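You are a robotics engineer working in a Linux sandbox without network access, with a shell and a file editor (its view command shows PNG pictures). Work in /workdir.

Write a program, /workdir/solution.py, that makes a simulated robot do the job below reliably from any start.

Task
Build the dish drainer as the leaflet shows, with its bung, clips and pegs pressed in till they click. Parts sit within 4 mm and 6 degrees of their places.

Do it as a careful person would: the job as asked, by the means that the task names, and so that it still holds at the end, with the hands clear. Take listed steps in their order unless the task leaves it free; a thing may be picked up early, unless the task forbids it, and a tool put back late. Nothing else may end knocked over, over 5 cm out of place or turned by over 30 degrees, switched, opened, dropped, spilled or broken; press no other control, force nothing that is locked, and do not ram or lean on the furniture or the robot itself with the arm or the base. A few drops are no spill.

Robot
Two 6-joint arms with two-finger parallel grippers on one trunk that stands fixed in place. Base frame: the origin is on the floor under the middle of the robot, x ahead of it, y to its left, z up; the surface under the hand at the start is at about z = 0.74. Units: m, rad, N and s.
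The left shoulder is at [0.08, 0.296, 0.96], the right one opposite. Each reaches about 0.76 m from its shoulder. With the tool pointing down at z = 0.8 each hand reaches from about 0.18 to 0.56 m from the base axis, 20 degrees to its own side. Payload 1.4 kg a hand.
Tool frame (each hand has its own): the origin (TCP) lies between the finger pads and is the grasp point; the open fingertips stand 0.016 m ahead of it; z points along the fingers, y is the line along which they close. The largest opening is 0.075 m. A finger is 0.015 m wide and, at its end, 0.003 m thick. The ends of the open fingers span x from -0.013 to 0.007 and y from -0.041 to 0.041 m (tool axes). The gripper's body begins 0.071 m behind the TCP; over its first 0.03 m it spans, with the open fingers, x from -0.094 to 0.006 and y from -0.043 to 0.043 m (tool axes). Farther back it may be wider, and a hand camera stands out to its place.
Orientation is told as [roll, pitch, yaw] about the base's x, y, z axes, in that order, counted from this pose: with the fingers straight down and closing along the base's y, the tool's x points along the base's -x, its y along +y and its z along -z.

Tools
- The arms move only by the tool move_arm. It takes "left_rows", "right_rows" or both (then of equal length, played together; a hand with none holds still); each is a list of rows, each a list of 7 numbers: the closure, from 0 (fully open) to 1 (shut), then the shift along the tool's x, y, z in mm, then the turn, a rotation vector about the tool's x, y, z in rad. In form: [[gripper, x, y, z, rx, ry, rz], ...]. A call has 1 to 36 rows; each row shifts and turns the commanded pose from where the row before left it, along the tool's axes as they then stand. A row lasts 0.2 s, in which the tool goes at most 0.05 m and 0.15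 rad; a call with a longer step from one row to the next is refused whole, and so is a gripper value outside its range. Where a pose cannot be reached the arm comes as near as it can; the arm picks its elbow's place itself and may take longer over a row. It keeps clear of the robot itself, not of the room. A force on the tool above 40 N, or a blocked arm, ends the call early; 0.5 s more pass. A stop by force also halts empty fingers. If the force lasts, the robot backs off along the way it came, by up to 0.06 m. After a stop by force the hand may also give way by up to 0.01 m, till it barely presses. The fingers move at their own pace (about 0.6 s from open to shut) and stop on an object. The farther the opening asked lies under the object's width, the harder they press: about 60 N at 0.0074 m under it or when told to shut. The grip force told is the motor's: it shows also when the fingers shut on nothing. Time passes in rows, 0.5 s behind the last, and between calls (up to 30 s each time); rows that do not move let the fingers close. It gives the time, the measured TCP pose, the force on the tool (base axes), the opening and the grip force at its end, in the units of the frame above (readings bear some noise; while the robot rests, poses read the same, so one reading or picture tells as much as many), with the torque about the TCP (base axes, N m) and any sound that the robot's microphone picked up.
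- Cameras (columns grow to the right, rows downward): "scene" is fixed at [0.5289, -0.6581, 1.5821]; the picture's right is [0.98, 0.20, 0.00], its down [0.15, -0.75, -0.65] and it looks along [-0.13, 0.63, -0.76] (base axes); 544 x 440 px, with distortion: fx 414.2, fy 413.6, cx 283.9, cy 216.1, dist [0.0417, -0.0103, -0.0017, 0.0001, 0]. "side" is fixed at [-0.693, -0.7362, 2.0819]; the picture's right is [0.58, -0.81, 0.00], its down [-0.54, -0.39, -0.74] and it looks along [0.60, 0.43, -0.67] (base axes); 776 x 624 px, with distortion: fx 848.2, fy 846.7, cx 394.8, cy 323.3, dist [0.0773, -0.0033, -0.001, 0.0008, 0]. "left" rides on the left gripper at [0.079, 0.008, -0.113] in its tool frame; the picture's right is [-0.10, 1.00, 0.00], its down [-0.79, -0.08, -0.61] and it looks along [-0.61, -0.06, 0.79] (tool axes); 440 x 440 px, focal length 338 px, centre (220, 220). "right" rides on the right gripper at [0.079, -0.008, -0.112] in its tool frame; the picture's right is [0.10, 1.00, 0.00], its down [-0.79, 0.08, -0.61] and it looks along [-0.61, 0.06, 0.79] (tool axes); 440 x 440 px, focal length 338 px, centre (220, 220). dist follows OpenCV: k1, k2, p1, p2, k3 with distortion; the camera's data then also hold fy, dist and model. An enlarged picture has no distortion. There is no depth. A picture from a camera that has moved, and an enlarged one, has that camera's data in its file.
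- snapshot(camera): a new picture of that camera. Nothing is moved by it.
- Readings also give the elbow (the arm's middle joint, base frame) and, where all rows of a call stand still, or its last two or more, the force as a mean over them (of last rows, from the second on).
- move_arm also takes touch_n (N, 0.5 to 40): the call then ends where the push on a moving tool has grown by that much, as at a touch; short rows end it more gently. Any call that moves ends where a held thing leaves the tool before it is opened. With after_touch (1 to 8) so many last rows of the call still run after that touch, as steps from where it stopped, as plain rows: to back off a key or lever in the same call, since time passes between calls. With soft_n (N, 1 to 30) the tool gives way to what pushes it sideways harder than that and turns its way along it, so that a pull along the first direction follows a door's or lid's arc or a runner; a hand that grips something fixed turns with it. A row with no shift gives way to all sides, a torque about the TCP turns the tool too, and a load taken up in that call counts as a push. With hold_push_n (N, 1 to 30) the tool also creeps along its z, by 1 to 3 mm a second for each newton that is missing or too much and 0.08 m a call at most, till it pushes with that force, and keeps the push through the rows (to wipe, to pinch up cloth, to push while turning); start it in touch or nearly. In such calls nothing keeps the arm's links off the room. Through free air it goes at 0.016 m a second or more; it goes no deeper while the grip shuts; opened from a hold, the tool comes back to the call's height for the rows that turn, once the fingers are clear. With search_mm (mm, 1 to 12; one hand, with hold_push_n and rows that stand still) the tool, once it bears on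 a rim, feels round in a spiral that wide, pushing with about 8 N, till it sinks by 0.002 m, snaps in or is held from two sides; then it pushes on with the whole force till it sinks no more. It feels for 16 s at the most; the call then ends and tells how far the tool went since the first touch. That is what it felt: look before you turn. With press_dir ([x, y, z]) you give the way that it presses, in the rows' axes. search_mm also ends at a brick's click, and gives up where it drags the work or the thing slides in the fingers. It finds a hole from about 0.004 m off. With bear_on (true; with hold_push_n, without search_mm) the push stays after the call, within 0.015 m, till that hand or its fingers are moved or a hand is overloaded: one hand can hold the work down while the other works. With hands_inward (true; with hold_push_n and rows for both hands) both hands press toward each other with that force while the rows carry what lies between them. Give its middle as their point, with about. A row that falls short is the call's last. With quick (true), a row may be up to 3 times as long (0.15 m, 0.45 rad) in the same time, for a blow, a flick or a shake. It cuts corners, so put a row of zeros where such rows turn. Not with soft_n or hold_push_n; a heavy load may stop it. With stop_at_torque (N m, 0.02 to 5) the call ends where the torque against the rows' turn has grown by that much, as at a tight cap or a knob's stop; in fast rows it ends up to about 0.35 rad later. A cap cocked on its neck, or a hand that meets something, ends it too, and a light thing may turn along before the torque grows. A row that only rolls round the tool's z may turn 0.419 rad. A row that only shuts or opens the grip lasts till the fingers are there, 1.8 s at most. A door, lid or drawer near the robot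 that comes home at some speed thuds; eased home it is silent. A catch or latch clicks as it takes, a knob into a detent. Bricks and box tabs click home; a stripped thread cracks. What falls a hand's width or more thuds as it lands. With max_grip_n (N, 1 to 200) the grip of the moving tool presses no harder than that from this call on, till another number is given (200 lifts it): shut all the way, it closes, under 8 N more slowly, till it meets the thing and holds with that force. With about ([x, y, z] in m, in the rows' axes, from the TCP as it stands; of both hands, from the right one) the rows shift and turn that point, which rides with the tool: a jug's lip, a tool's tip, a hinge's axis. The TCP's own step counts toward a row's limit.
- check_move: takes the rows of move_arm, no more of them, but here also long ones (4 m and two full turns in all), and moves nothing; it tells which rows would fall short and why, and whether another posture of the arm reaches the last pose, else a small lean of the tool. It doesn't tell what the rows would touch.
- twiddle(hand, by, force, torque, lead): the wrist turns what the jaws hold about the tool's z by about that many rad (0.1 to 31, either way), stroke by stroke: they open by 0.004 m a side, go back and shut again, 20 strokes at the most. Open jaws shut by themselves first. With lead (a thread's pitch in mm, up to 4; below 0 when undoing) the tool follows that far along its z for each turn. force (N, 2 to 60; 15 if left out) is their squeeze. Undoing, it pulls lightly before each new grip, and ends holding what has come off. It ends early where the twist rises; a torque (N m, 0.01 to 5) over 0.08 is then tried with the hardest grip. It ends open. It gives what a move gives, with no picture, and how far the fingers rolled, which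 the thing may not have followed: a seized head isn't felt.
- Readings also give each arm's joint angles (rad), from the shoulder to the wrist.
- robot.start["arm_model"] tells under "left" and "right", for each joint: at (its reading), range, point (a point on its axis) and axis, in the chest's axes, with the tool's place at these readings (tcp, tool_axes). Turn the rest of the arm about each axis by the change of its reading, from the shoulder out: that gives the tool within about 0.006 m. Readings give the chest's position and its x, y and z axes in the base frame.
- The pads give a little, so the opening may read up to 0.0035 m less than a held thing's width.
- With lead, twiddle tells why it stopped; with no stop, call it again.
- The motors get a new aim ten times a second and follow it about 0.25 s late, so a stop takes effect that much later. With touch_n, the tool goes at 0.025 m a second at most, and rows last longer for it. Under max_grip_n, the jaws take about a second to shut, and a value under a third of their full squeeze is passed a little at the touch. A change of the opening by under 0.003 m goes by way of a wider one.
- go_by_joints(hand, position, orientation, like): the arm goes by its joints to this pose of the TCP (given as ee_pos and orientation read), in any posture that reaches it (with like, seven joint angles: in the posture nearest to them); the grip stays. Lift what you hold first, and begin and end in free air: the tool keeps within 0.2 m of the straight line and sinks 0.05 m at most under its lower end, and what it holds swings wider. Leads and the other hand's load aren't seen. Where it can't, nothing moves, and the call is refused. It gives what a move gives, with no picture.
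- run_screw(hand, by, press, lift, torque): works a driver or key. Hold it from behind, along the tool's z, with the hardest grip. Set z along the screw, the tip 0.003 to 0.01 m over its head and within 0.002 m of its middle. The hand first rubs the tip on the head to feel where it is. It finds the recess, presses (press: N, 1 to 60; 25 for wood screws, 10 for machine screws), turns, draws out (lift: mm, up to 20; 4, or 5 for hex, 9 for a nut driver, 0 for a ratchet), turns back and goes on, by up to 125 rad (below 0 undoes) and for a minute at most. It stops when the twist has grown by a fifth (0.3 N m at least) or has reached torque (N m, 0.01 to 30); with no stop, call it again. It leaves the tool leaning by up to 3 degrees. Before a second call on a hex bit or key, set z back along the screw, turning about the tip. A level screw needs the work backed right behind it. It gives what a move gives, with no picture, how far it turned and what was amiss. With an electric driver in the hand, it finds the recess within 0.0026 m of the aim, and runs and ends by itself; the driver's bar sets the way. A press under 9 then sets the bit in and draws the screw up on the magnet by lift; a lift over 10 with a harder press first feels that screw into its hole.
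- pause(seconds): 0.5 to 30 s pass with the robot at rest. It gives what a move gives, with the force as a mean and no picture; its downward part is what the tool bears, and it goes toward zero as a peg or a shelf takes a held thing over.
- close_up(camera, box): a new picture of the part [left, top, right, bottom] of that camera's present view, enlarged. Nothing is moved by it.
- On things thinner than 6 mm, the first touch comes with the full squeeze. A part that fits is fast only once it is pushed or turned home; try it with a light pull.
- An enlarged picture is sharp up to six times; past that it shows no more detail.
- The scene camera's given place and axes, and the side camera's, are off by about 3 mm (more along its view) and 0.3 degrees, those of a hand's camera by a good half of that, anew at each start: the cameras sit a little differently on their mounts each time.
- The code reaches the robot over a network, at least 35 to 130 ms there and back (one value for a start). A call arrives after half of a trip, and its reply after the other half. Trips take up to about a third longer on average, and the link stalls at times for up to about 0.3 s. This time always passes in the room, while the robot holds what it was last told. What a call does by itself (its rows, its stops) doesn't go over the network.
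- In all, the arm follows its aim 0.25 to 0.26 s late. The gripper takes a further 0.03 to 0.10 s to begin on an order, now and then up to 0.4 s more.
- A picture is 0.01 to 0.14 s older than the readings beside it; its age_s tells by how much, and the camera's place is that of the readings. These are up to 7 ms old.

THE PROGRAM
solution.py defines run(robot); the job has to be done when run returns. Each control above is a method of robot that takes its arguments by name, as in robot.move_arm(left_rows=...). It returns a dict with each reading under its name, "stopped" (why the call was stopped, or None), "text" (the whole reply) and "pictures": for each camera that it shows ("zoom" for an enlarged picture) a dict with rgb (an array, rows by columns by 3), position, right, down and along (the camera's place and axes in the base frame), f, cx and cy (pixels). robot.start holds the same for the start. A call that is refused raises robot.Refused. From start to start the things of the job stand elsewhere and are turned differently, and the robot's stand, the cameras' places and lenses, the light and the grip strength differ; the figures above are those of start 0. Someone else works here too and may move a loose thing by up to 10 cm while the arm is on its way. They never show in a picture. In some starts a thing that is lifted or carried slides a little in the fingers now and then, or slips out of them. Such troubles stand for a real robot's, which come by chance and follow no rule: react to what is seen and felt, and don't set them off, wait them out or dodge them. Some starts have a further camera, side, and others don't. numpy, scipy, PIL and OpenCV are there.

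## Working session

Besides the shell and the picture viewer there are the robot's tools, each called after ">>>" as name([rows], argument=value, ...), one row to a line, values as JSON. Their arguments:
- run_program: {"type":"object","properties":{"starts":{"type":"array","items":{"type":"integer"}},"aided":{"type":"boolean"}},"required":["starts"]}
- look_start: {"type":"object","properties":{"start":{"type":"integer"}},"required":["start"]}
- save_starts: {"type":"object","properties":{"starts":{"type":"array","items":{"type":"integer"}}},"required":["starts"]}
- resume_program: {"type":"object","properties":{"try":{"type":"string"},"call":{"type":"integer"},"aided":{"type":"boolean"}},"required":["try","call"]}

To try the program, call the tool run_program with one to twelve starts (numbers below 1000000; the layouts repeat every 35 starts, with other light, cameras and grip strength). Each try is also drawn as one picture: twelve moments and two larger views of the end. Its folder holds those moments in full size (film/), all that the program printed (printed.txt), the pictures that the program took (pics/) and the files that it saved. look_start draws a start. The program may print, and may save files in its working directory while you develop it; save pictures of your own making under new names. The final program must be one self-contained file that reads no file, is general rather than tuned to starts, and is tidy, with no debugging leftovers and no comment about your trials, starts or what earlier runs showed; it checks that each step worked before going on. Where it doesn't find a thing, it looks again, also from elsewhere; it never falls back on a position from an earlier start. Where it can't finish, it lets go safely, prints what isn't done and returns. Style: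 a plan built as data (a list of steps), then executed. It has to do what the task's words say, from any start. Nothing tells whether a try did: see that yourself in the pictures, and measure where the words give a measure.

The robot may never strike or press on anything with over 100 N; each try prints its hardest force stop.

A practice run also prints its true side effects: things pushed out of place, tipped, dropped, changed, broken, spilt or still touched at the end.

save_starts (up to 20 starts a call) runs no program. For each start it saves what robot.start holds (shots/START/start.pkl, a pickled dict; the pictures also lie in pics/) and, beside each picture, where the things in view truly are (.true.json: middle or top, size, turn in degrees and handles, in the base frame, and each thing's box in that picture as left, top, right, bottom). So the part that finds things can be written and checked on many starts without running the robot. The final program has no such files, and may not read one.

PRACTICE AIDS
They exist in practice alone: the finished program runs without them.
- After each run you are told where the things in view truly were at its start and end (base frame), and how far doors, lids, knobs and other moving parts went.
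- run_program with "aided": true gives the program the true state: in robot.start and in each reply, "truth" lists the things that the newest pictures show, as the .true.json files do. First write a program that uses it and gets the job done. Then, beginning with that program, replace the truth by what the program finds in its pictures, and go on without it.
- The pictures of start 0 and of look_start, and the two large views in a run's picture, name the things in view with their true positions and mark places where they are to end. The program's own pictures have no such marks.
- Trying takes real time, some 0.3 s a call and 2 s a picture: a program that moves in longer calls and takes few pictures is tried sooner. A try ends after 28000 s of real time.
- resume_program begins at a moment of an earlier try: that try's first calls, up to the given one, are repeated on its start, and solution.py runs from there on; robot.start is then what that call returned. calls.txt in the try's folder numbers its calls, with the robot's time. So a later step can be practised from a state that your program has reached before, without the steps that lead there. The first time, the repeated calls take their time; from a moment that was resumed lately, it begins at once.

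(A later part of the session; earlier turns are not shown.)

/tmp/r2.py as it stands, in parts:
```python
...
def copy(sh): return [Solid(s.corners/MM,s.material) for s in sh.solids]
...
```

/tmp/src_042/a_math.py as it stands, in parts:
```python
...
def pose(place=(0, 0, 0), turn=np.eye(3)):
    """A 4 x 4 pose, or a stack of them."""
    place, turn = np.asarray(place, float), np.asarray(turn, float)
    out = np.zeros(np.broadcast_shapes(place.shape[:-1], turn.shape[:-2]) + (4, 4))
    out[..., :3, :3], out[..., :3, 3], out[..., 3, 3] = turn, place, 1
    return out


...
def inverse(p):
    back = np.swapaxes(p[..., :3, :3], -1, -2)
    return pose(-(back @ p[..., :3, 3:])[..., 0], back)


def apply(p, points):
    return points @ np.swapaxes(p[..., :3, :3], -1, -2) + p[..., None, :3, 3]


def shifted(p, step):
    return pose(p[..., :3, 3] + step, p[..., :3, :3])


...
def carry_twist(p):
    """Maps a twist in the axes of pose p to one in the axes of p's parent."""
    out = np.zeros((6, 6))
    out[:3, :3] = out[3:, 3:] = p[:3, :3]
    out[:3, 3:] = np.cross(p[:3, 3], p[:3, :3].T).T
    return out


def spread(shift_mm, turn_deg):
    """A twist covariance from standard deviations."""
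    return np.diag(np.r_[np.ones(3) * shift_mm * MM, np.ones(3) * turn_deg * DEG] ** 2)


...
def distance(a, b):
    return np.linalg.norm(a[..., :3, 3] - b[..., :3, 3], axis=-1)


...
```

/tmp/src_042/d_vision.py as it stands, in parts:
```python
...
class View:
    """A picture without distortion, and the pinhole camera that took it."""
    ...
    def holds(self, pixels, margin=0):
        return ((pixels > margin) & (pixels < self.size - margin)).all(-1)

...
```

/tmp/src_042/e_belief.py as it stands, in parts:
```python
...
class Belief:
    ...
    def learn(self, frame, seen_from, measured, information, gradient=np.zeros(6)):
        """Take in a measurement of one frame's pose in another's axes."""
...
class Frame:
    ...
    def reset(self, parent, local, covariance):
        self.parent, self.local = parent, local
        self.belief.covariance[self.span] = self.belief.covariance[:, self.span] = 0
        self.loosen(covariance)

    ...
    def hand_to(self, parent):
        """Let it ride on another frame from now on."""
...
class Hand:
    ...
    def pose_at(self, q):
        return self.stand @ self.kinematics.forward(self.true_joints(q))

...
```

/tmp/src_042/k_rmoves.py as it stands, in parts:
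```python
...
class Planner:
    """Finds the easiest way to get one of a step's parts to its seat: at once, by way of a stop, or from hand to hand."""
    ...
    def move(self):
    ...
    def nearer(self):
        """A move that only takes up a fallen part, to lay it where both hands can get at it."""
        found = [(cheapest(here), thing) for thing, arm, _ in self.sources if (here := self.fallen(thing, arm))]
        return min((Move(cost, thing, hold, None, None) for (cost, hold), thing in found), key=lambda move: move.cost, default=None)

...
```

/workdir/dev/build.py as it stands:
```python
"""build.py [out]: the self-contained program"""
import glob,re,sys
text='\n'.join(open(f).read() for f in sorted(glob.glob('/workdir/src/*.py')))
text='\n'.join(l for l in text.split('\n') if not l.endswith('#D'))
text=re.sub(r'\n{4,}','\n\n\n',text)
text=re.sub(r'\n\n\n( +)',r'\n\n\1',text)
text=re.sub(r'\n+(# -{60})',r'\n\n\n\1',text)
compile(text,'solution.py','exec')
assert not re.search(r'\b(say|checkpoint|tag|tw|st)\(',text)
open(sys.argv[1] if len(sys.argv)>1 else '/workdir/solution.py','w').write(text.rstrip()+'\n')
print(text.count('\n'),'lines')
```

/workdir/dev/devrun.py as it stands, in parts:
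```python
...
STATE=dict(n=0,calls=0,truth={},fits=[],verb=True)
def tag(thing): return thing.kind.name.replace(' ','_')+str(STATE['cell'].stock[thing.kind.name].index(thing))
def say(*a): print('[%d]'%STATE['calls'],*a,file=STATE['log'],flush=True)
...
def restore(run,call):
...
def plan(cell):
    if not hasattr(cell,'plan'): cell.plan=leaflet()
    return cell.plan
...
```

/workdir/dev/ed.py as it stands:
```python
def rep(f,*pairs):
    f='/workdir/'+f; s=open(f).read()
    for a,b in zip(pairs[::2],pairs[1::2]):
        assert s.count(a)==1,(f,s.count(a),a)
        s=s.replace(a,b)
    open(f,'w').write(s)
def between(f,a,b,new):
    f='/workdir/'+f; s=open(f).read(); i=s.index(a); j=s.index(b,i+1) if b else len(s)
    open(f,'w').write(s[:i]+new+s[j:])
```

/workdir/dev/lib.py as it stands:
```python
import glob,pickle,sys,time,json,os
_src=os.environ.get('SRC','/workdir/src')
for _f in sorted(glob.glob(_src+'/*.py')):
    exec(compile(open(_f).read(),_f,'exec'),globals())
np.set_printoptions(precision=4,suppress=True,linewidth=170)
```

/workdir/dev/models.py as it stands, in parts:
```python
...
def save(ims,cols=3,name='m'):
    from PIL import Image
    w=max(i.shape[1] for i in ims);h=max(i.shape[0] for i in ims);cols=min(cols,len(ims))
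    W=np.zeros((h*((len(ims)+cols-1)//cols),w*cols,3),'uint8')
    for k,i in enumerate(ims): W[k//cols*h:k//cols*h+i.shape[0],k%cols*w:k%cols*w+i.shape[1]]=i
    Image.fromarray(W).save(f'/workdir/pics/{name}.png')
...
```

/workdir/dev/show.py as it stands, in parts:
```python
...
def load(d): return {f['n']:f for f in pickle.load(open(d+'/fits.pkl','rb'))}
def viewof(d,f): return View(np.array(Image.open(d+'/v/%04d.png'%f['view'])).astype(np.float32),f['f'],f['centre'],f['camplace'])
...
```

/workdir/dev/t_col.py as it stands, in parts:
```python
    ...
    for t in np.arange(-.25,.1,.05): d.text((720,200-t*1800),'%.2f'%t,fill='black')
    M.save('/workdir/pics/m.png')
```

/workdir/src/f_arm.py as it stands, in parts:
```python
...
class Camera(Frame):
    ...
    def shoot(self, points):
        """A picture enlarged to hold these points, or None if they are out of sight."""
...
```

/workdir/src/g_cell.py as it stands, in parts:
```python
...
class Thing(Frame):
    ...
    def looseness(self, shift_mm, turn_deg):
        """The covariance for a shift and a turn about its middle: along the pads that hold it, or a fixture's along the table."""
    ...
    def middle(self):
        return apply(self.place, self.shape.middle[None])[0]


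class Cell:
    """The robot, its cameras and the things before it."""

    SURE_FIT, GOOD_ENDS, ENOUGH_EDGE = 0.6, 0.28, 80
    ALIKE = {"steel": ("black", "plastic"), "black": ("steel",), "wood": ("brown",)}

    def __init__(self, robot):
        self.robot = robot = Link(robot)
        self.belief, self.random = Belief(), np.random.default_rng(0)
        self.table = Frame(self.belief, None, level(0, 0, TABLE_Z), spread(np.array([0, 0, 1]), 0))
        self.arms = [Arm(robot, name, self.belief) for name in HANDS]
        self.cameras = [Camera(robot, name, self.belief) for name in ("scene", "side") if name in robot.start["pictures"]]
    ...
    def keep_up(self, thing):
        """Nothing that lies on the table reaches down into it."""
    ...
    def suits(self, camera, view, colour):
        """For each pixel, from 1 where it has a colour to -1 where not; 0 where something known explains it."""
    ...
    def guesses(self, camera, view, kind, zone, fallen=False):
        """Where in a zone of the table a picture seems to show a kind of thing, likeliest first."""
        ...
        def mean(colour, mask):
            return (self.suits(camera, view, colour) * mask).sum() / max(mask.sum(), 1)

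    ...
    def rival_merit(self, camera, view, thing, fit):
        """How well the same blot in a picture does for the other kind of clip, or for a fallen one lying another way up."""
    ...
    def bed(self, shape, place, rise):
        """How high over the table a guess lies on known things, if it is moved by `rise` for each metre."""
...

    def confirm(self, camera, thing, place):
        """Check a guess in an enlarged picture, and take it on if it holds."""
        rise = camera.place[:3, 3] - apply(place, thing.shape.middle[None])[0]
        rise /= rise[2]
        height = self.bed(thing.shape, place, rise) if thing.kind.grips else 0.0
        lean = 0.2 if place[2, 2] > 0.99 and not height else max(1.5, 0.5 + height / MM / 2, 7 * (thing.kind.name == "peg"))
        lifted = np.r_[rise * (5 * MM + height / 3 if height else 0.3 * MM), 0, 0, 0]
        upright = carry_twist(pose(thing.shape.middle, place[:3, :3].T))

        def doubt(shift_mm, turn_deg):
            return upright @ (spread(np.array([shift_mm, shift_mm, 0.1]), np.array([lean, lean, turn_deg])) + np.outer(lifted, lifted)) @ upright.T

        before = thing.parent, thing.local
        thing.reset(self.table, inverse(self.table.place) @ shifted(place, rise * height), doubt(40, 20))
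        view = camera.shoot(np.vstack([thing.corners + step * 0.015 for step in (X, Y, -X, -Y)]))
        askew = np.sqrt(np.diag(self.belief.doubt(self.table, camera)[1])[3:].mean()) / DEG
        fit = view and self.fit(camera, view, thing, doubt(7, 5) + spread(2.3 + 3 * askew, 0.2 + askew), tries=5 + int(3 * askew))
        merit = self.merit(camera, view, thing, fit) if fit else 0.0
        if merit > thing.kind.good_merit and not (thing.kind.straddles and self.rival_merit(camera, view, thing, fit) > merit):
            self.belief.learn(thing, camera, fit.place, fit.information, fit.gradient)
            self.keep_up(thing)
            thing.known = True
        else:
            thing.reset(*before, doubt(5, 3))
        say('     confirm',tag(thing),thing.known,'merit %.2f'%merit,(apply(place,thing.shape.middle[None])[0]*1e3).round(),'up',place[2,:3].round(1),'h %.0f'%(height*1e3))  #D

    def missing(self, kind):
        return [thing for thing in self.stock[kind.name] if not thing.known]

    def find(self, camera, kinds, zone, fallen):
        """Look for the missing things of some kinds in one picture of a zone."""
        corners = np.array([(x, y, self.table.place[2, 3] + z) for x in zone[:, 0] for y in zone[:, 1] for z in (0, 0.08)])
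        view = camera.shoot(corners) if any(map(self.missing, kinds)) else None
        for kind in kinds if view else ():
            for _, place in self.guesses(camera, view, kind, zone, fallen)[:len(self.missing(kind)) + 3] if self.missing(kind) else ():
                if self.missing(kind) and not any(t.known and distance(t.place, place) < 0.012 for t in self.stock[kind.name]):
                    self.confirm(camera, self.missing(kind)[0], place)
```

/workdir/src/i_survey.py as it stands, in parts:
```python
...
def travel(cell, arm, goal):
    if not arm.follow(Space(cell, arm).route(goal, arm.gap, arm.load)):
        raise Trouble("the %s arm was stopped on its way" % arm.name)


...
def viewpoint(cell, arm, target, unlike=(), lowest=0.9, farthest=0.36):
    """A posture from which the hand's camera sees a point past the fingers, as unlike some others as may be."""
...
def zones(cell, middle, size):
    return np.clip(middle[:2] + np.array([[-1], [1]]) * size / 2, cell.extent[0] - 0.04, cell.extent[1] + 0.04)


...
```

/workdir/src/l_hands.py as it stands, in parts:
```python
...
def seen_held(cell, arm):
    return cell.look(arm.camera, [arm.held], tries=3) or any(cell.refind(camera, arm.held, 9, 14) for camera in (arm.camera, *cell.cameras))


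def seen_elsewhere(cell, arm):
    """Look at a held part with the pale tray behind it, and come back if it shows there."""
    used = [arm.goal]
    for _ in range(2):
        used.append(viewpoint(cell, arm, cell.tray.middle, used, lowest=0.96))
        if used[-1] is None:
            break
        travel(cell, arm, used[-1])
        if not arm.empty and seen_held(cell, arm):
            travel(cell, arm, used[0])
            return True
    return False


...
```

```bash
cd /workdir/dev && python - <<'E'
from devrun import *
STATE['log']=sys.stdout
cell=restore('045_start38',902); arm=[a for a in cell.arms if a.held][0]
for name,t,lo,far in (('tray',cell.tray.middle,.96,.36),('tray',cell.tray.middle,.93,.44),('mid',np.array([.42,arm.side*.15,.74]),.93,.44),('mid',np.array([.42,arm.side*.15,.8]),.93,.36)):
    r=[viewpoint(cell,arm,t,[arm.goal],lo,far) for _ in range(4)]
    print(name,[None if q is None else arm.hand.pose_at(q)[:3,3].round(2).tolist() for q in r])
E
grep -n "^\[63[0-9]\]" ../runs/044_start65/log.txt | cut -c1-140; cat show.py | head -30; cat t_refit.py t_fall.py | head -70
```

```text
tray [None, [0.47, 0.04, 0.96], None, None]
tray [[0.39, -0.06, 0.95], [0.39, 0.07, 0.96], [0.38, 0.04, 0.94], [0.44, 0.04, 0.98]]
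mid [[0.3, -0.16, 0.97], [0.36, -0.24, 0.97], [0.34, -0.22, 1.0], [0.34, -0.22, 0.95]]
mid [[0.4, -0.14, 0.95], [0.41, -0.23, 0.97], [0.33, -0.15, 1.0], [0.36, -0.09, 0.95]]
1:[632]   fit 706 scene tray0 0.69 500 sur 1.2 e0.60 [ 0.1 -0.1 -0. ] [0. 0. 0.]
2:[633]   fit 707 scene holder0 0.30 500 sur 1.7 e0.30 [-0.1  0.2  0. ] [0.1 0.  0.1]
3:[633]   fit 708 scene holder0 0.66 500 sur 1.2 e0.43 [-2.5  1.9 -0.1] [-0.  -0.  -0.8]
4:[634]   fit 709 scene cradle0 0.51 500 sur 0.8 e0.50 [0.  0.1 0. ] [-0.  0.  0.]
5:[634]   fit 710 scene cradle0 0.54 500 sur 2.7 e0.57 [ 0.3 -0.1 -0.4] [-0.  -0.1  0.2]
6:[636]   fit 711 scene pot0 0.32 500 sur 3.2 e0.31 [ 1.4 -8.8 18.1] [-4.2  2.8  2.9]
7:[636]      confirm pot0 False merit 0.00 [ 315. -294.  783.] up [0. 0. 1.] h 7
8:[637]   fit 712 scene pot0 0.44 344 sur 4.6 e0.56 [ 5.7 36.7 -9.8] [ 4.7 -3.6 -1.2]
9:[637]      likeness 0.18
10:[637]      confirm pot0 True merit 1.09 [ 315. -294.  783.] up [ 0.  0. -1.] h 7
11:[637] missing []
12:[637] ===== pot0 right cost 0.3 [-25.   0.  15.] lean 12 relay
"""show.py RUN cols scale n n n : overlays of logged fits"""
from lib import *
from models import draw,save
from PIL import Image
import lib
def rundir(r): return '/workdir/runs/'+r if r and os.path.isdir('/workdir/runs/'+r) else sorted(glob.glob('/workdir/runs/%s*'%(r if r!='last' else '')))[-1]
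def load(d): return {f['n']:f for f in pickle.load(open(d+'/fits.pkl','rb'))}
def viewof(d,f): return View(np.array(Image.open(d+'/v/%04d.png'%f['view'])).astype(np.float32),f['f'],f['centre'],f['camplace'])
def others(f): return [(FINGERS[l] if l in(-1,1) else lib.__dict__.get(l,POSTS),p) for l,p in f['others'] if l is not None]
if __name__=='__main__':
    d=rundir(sys.argv[1]); F=load(d); ims=[]; sc=float(sys.argv[3])
    for n in sys.argv[4:]:
        f=F[int(n.rstrip('r'))]; v=viewof(d,f); sh=KINDS[f['kind']].shape
        img=cv2.resize((255*(v.image/255)**.75).astype('uint8'),None,fx=sc,fy=sc,interpolation=cv2.INTER_AREA if sc<1 else cv2.INTER_CUBIC)
        if not n.endswith('r'): draw(v,[(sh,f['place'])]+others(f),img=img,scale=sc,most=700)
        cv2.putText(img,'%s %s %.2f'%(n,f['tag'],f['score']),(4,14),0,.45,(255,255,0)); ims.append(img)
    save(ims,int(sys.argv[2]))
"""t_refit.py out kinds step RUN...: refit logged fits with the present code"""
from show import *
from multiprocessing import Pool
def one(a):
    d,f=a; v=viewof(d,f); g=Fit(v,[(KINDS[f['kind']].shape,f['rel'])]+others(f),f['cov']); return d[-10:],f['n'],f['kind'],f['cam'],g.score,g.ends,g.place
if __name__=='__main__':
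    jobs=[(d,f) for r in sys.argv[4:] for d in [rundir(r)] for f in list(load(d).values())[::int(sys.argv[3])] if f['kind'] in sys.argv[2].split(',')]
    pickle.dump(Pool(2).map(one,jobs,8),open(sys.argv[1],'wb'))
"""t_fall.py RUN call part picnames: guesses on saved pictures"""
from devrun import *
import json
STATE['log']=sys.stdout
cell=restore(sys.argv[1],int(sys.argv[2])); kind=KINDS[sys.argv[3]]; d='/workdir/runs/'+sys.argv[1]+'/pics/'
for a in cell.arms:
    if a.held: a.held.hand_to(cell.table); a.held.known=False; t=a.held; a.held=None
zone=zones(cell,t.middle,np.array([.42,.42])); rows=[]
for n in sys.argv[4:]:
    f=glob.glob(d+n+'*.png')[0]; j=json.load(open(f[:-4]+'.json')); j['rgb']=np.array(Image.open(f).convert('RGB')); v=View.of(j)
    cam=min(cell.cameras,key=lambda c:distance(c.place,v.place)); v.place=cam.place
    gs=cell.guesses(cam,v,kind,zone,True); s=cell.suits(cam,v,kind.colour); im=v.image.astype('uint8').copy()
    for i,(sc,p) in enumerate(gs[:4]):
        m=silhouette([(kind.shape,inverse(cam.place)@p)],v.project,v.size); cv2.drawContours(im,cv2.findContours(m,0,1)[0],-1,[(255,0,0),(0,0,255),(255,255,0),(0,255,255)][i],1); print(n,'%.2f'%sc,(p[:3,3]*1e3).round(),p[2,:3].round(1))
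    rows.append(np.vstack([cv2.resize(x,(544,440)) for x in (im,np.repeat(((s+1)*127).astype('uint8')[...,None],3,2))]))
Image.fromarray(np.hstack(rows)).save('/tmp/fall_%s.png'%sys.argv[1])
```

```bash
cd /workdir/dev && ls ../runs/044_start65/pics | head -8; python - <<'E'
from devrun import *
import json
from show import *
STATE['log']=sys.stdout
cell=restore('042_start65',630); kind=KINDS['pot']
for a in cell.arms:
    if a.held: a.held.hand_to(cell.table); a.held.known=False; t=a.held; a.held=None
c2=restore('044_start65',640); c2.stock['pot'][0].known=False; STATE['cell']=c2
for a in c2.arms: a.hand.q=np.array([a.side*-.35,-0.55, 1.95, 1.35, np.pi / 2, 0])
zone=zones(cell,t.middle,np.array([.42,.42])); 
f=sorted(glob.glob('/workdir/runs/044_start65/pics/*.png')); print([x[-16:] for x in f[:8]])
f=[x for x in f if 'zoom' in x or 'scene' in x][3]; j=json.load(open(f[:-4]+'.json')); j['rgb']=np.array(Image.open(f).convert('RGB')); v=View.of(j)
cam=c2.cameras[0]; v.place=cam.place
gs=c2.guesses(cam,v,kind,zone,True); s=c2.suits(cam,v,kind.colour); im=v.image.astype('uint8').copy()
for i,(sc,p) in enumerate(gs[:10]):
    print('%.2f'%sc,(apply(p,POT.middle[None])[0]*1e3).round(),p[2,:3].round(1),p[:3,2].round(2))
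F=load('/workdir/runs/044_start65'); a=viewof('/workdir/runs/044_start65',F[712]).image.astype('uint8')
Image.fromarray(np.hstack([cv2.resize(x,(544,440)) for x in (im,np.repeat(((s+1)*127).astype('uint8')[...,None],3,2),a)])).save('/workdir/pics/m.png')
E
```

```text
687_zoom.json
687_zoom.png
688_zoom.json
688_zoom.png
689_zoom.json
689_zoom.png
690_zoom.json
690_zoom.png
[640] ['ics/687_zoom.png', 'ics/688_zoom.png', 'ics/689_zoom.png', 'ics/690_zoom.png', 'ics/691_zoom.png', 'ics/692_zoom.png', 'ics/695_zoom.png', 'ics/698_zoom.png']
[640] 0.53 [ 315. -294.  783.] [0. 0. 1.] [0. 0. 1.]
[640] 0.53 [ 315. -294.  783.] [ 0.  0. -1.] [ 0. -0. -1.]
[640] 0.51 [ 315. -294.  788.] [-1.  0.  0.] [-0.37 -0.93  0.  ]
[640] 0.51 [ 315. -294.  788.] [-1.  0.  0.] [0.31 0.95 0.  ]
[640] 0.49 [ 300. -289.  763.] [0. 1. 0.] [ 0.9  -0.44  0.  ]
[640] 0.49 [ 300. -289.  763.] [0. 1. 0.] [-0.93  0.37  0.  ]
[640] 0.47 [ 315. -294.  788.] [-1.  0.  0.] [0.67 0.74 0.  ]
[640] 0.46 [ 315. -294.  788.] [-1.  0.  0.] [-0.72 -0.69  0.  ]
[640] 0.46 [ 485. -229.  763.] [0. 1. 0.] [ 0. -1.  0.]
[640] 0.45 [ 310. -294.  783.] [0. 0. 1.] [0. 0. 1.]
```

View /workdir/pics/m.png

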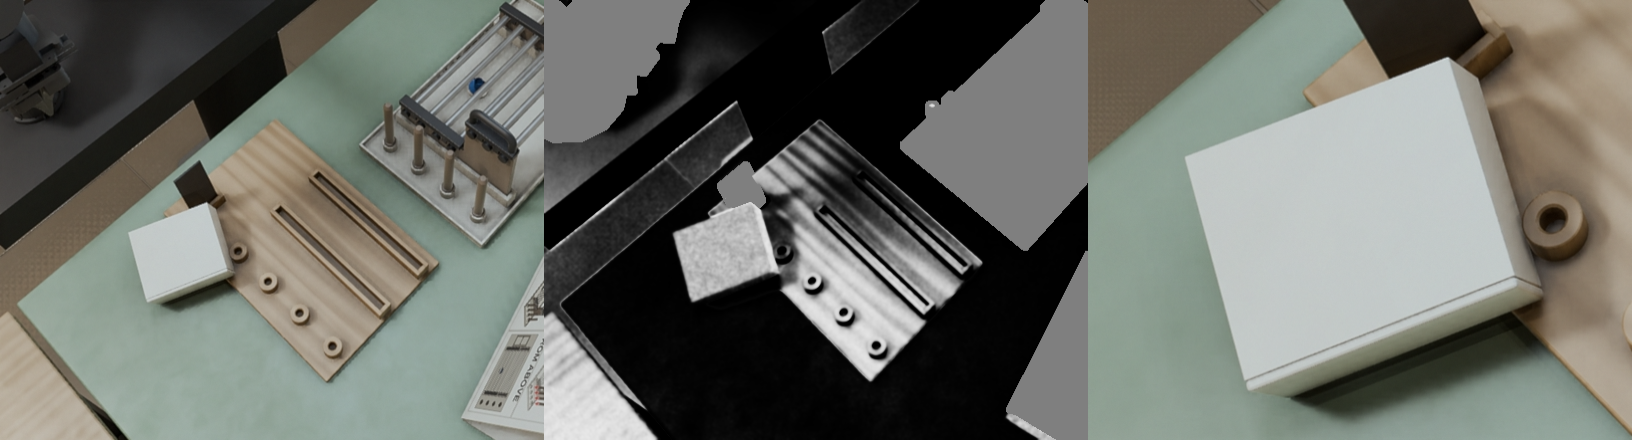

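```bash
cd /workdir/dev && python - <<'E'
from ed import *
between('src/g_cell.py','    def confirm(self','    def missing(self','''    def trial(self, camera, thing, place):
        """Check a guess in an enlarged picture. Gives its merit, the fit, and the pose on the table and doubt that it began from."""
        rise = camera.place[:3, 3] - apply(place, thing.shape.middle[None])[0]
        rise /= rise[2]
        height = self.bed(thing.shape, place, rise) if thing.kind.grips else 0.0
        lean = 0.2 if place[2, 2] > 0.99 and not height else max(1.5, 0.5 + height / MM / 2, 7 * (thing.kind.name == "peg"))
        lifted = np.r_[rise * (5 * MM + height / 3 if height else 0.3 * MM), 0, 0, 0]
        upright = carry_twist(pose(thing.shape.middle, place[:3, :3].T))

        def doubt(shift_mm, turn_deg):
            return upright @ (spread(np.array([shift_mm, shift_mm, 0.1]), np.array([lean, lean, turn_deg])) + np.outer(lifted, lifted)) @ upright.T

        start = inverse(self.table.place) @ shifted(place, rise * height), doubt(40, 20)
        thing.reset(self.table, *start)
        view = camera.shoot(np.vstack([thing.corners + step * 0.015 for step in (X, Y, -X, -Y)]))
        askew = np.sqrt(np.diag(self.belief.doubt(self.table, camera)[1])[3:].mean()) / DEG
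        fit = view and self.fit(camera, view, thing, doubt(7, 5) + spread(2.3 + 3 * askew, 0.2 + askew), tries=5 + int(3 * askew))
        merit = self.merit(camera, view, thing, fit) if fit else 0.0
        say('     trial',tag(thing),'merit %.2f'%merit,(apply(place,thing.shape.middle[None])[0]*1e3).round(),'up',place[2,:3].round(1),'h %.0f'%(height*1e3))  #D
        if merit > thing.kind.good_merit and thing.kind.straddles and self.rival_merit(camera, view, thing, fit) > merit:
            merit = 0.0
        return merit, fit, start

    def confirm(self, camera, thing, places):
        """Take on the best of some guesses about one blot, if it holds."""
        before, trials = (thing.parent, thing.local, spread(4, 2)), []
        for place in places:
            trials.append(self.trial(camera, thing, place))
            if trials[-1][0] > self.SURE_MERIT:
                break
        merit, fit, start = max(trials, key=lambda trial: trial[0])
        if merit > thing.kind.good_merit:
            thing.reset(self.table, *start)
            self.belief.learn(thing, camera, fit.place, fit.information, fit.gradient)
            self.keep_up(thing)
            thing.known = True
        else:
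            thing.reset(*before)
        say('     confirm',tag(thing),thing.known,'merit %.2f'%merit)  #D

''')
between('src/g_cell.py','        for kind in kinds if view else ():',None,'''        for kind in kinds if view else ():
            places = [place for _, place in self.guesses(camera, view, kind, zone, fallen)] if self.missing(kind) else []
            for _ in range(len(self.missing(kind)) + 3):
                if not (places and self.missing(kind)):
                    break
                middles = apply(np.array(places), kind.shape.middle[None])[:, 0, :2]
                rivals = np.flatnonzero(np.linalg.norm(middles - middles[0], axis=1) < 0.025)[:8 if fallen and kind.falls else 1]
                if not any(t.known and distance(t.place, places[0]) < 0.012 for t in self.stock[kind.name]):
                    self.confirm(camera, self.missing(kind)[0], [places[i] for i in rivals])
                places = [place for i, place in enumerate(places) if i not in rivals]
''')
rep('src/g_cell.py','SURE_FIT, GOOD_ENDS, ENOUGH_EDGE = 0.6, 0.28, 80','SURE_FIT, SURE_MERIT, GOOD_ENDS, ENOUGH_EDGE = 0.6, 1.6, 0.28, 80')
rep('src/l_hands.py','''    """Look at a held part with the pale tray behind it, and come back if it shows there."""
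    used = [arm.goal]
    for _ in range(2):
        used.append(viewpoint(cell, arm, cell.tray.middle, used, lowest=0.96))
        if used[-1] is None:
            break
        travel(cell, arm, used[-1])
        if not arm.empty and seen_held(cell, arm):
            travel(cell, arm, used[0])
            return True
    return False
''','''    """Look at a held part with the table, then the tray behind it, and come back if it shows there."""
    used = [arm.goal]
    for target in (np.array([0.42, arm.side * 0.15, TABLE_Z]), cell.tray.middle):
        q = viewpoint(cell, arm, target, used, lowest=0.93, farthest=0.44)
        if q is not None and not arm.empty:
            used.append(q)
            travel(cell, arm, q)
            if seen_held(cell, arm):
                travel(cell, arm, used[0])
                return True
    return False
''')
E
grep -n "def reset" -A14 ../src/e_belief.py; python - <<'E'
from devrun import *
import json
from show import *
STATE['log']=sys.stdout
c2=restore('044_start65',640); t=c2.stock['pot'][0]; t.known=False
for a in c2.arms: a.hand.q=np.array([a.side*-.35,-0.55, 1.95, 1.35, np.pi / 2, 0])
zone=zones(c2,t.middle,np.array([.42,.42])); 
f=sorted(glob.glob('/workdir/runs/044_start65/pics/*.png'))[3]; j=json.load(open(f[:-4]+'.json')); j['rgb']=np.array(Image.open(f).convert('RGB')); v=View.of(j)
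cam=c2.cameras[0]; v.place=cam.place
F=load('/workdir/runs/044_start65'); z=viewof('/workdir/runs/044_start65',F[711]); z.id=0
L=[v]; cam.shoot=lambda p: L.pop() if L else z
c2.find(cam,[t.kind],zone,True); print(t.middle,t.place[:3,:3].round(2))
PL=plan(c2); pl=Planner(c2,PL[-2],PL[-1:]); m=pl.move() or Planner(c2,PL[-2],PL[-1:],least=-MM).move() or pl.nearer(); print(m and m.cost)
E
```

```text
64:    def reset(self, parent, local, covariance):
65-        self.parent, self.local = parent, local
66-        self.belief.covariance[self.span] = self.belief.covariance[:, self.span] = 0
67-        self.loosen(covariance)
68-
69-    def loosen(self, covariance):
70-        self.belief.covariance[self.span, self.span] += covariance
71-
72-    def rename(self, turn):
73-        """Give it other axes."""
74-        self.local, slope, covariance = self.local @ turn, carry_twist(inverse(turn)), self.belief.covariance
75-        covariance[self.span] = slope @ covariance[self.span]
76-        covariance[:, self.span] = covariance[:, self.span] @ slope.T
77-
78-    def hand_to(self, parent):
[640]   fit 715 scene pot0 0.45 236 sur 2.5 e0.51 [1.4 0.6 2.2] [-1.1 -0.8  3.2]
[640]      likeness 0.37
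[640]      trial pot0 merit 1.15 [ 315. -292.  788.] up [-1.  0.  0.] h 7
[640]   fit 716 scene pot0 0.45 176 sur 1.9 e0.54 [-1.8  7.9 -1.7] [2.7 0.2 6.7]
[640]      likeness 0.39
[640]      trial pot0 merit 1.19 [ 315. -292.  788.] up [-1.  0.  0.] h 7
[640]   fit 717 scene pot0 0.48 229 sur 2.1 e0.37 [ -2.    0.2 -10.6] [4.8 3.9 0.4]
[640]      likeness 0.54
[640]      trial pot0 merit 1.12 [ 315. -292.  783.] up [ 0.  0. -1.] h 7
[640]   fit 718 scene pot0 0.29 466 sur 2.1 e0.20 [-3.4 -6.4  9.6] [-5.1  3.7  3.7]
[640]      trial pot0 merit 0.00 [ 315. -292.  783.] up [0. 0. 1.] h 7
[640]   fit 719 scene pot0 0.67 318 sur 4.0 e0.66 [ 2.4 19.2 11.9] [13.4 -0.6  5.6]
[640]      likeness 0.54
[640]      trial pot0 merit 1.60 [ 300. -292.  763.] up [0. 1. 0.] h 7
[640]   fit 720 scene pot0 0.75 219 sur 4.1 e0.69 [ 1.3 -2.9 -8.4] [-14.   -4.6  -6. ]
[640]      likeness 0.54
[640]      trial pot0 merit 1.71 [ 300. -292.  763.] up [0. 1. 0.] h 7
[640]      confirm pot0 True merit 1.71
[640] [ 0.3129 -0.2948  0.7765] [[-0.46  0.17 -0.87]
 [-0.89 -0.19  0.43]
 [-0.09  0.97  0.24]]
[640] 14.117934723261932
```

```bash
cd /workdir/dev && python - <<'E'
from ed import *
rep('src/g_cell.py','(thing.parent, thing.local, spread(4, 2)), []','(thing.parent, thing.local, thing.looseness(5, 3)), []')
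E
cat full.py; python build.py /tmp/sol_test.py && python -m pyflakes /tmp/sol_test.py 2>&1 | head; wc /tmp/sol_test.py; cd .. && rm -rf runs/042_*/v runs/042_*/pics; cp dev/full.py solution.py; df -h . | tail -1
```

```text
import sys; sys.path.insert(0,'/workdir/dev')
from devrun import *
@wrap
def run(cell): job(cell)
2764 lines
python3.13: No module named pyflakes
  2764  17565 143568 /tmp/sol_test.py
/dev/vda        252G   36G   46G  45% /
```

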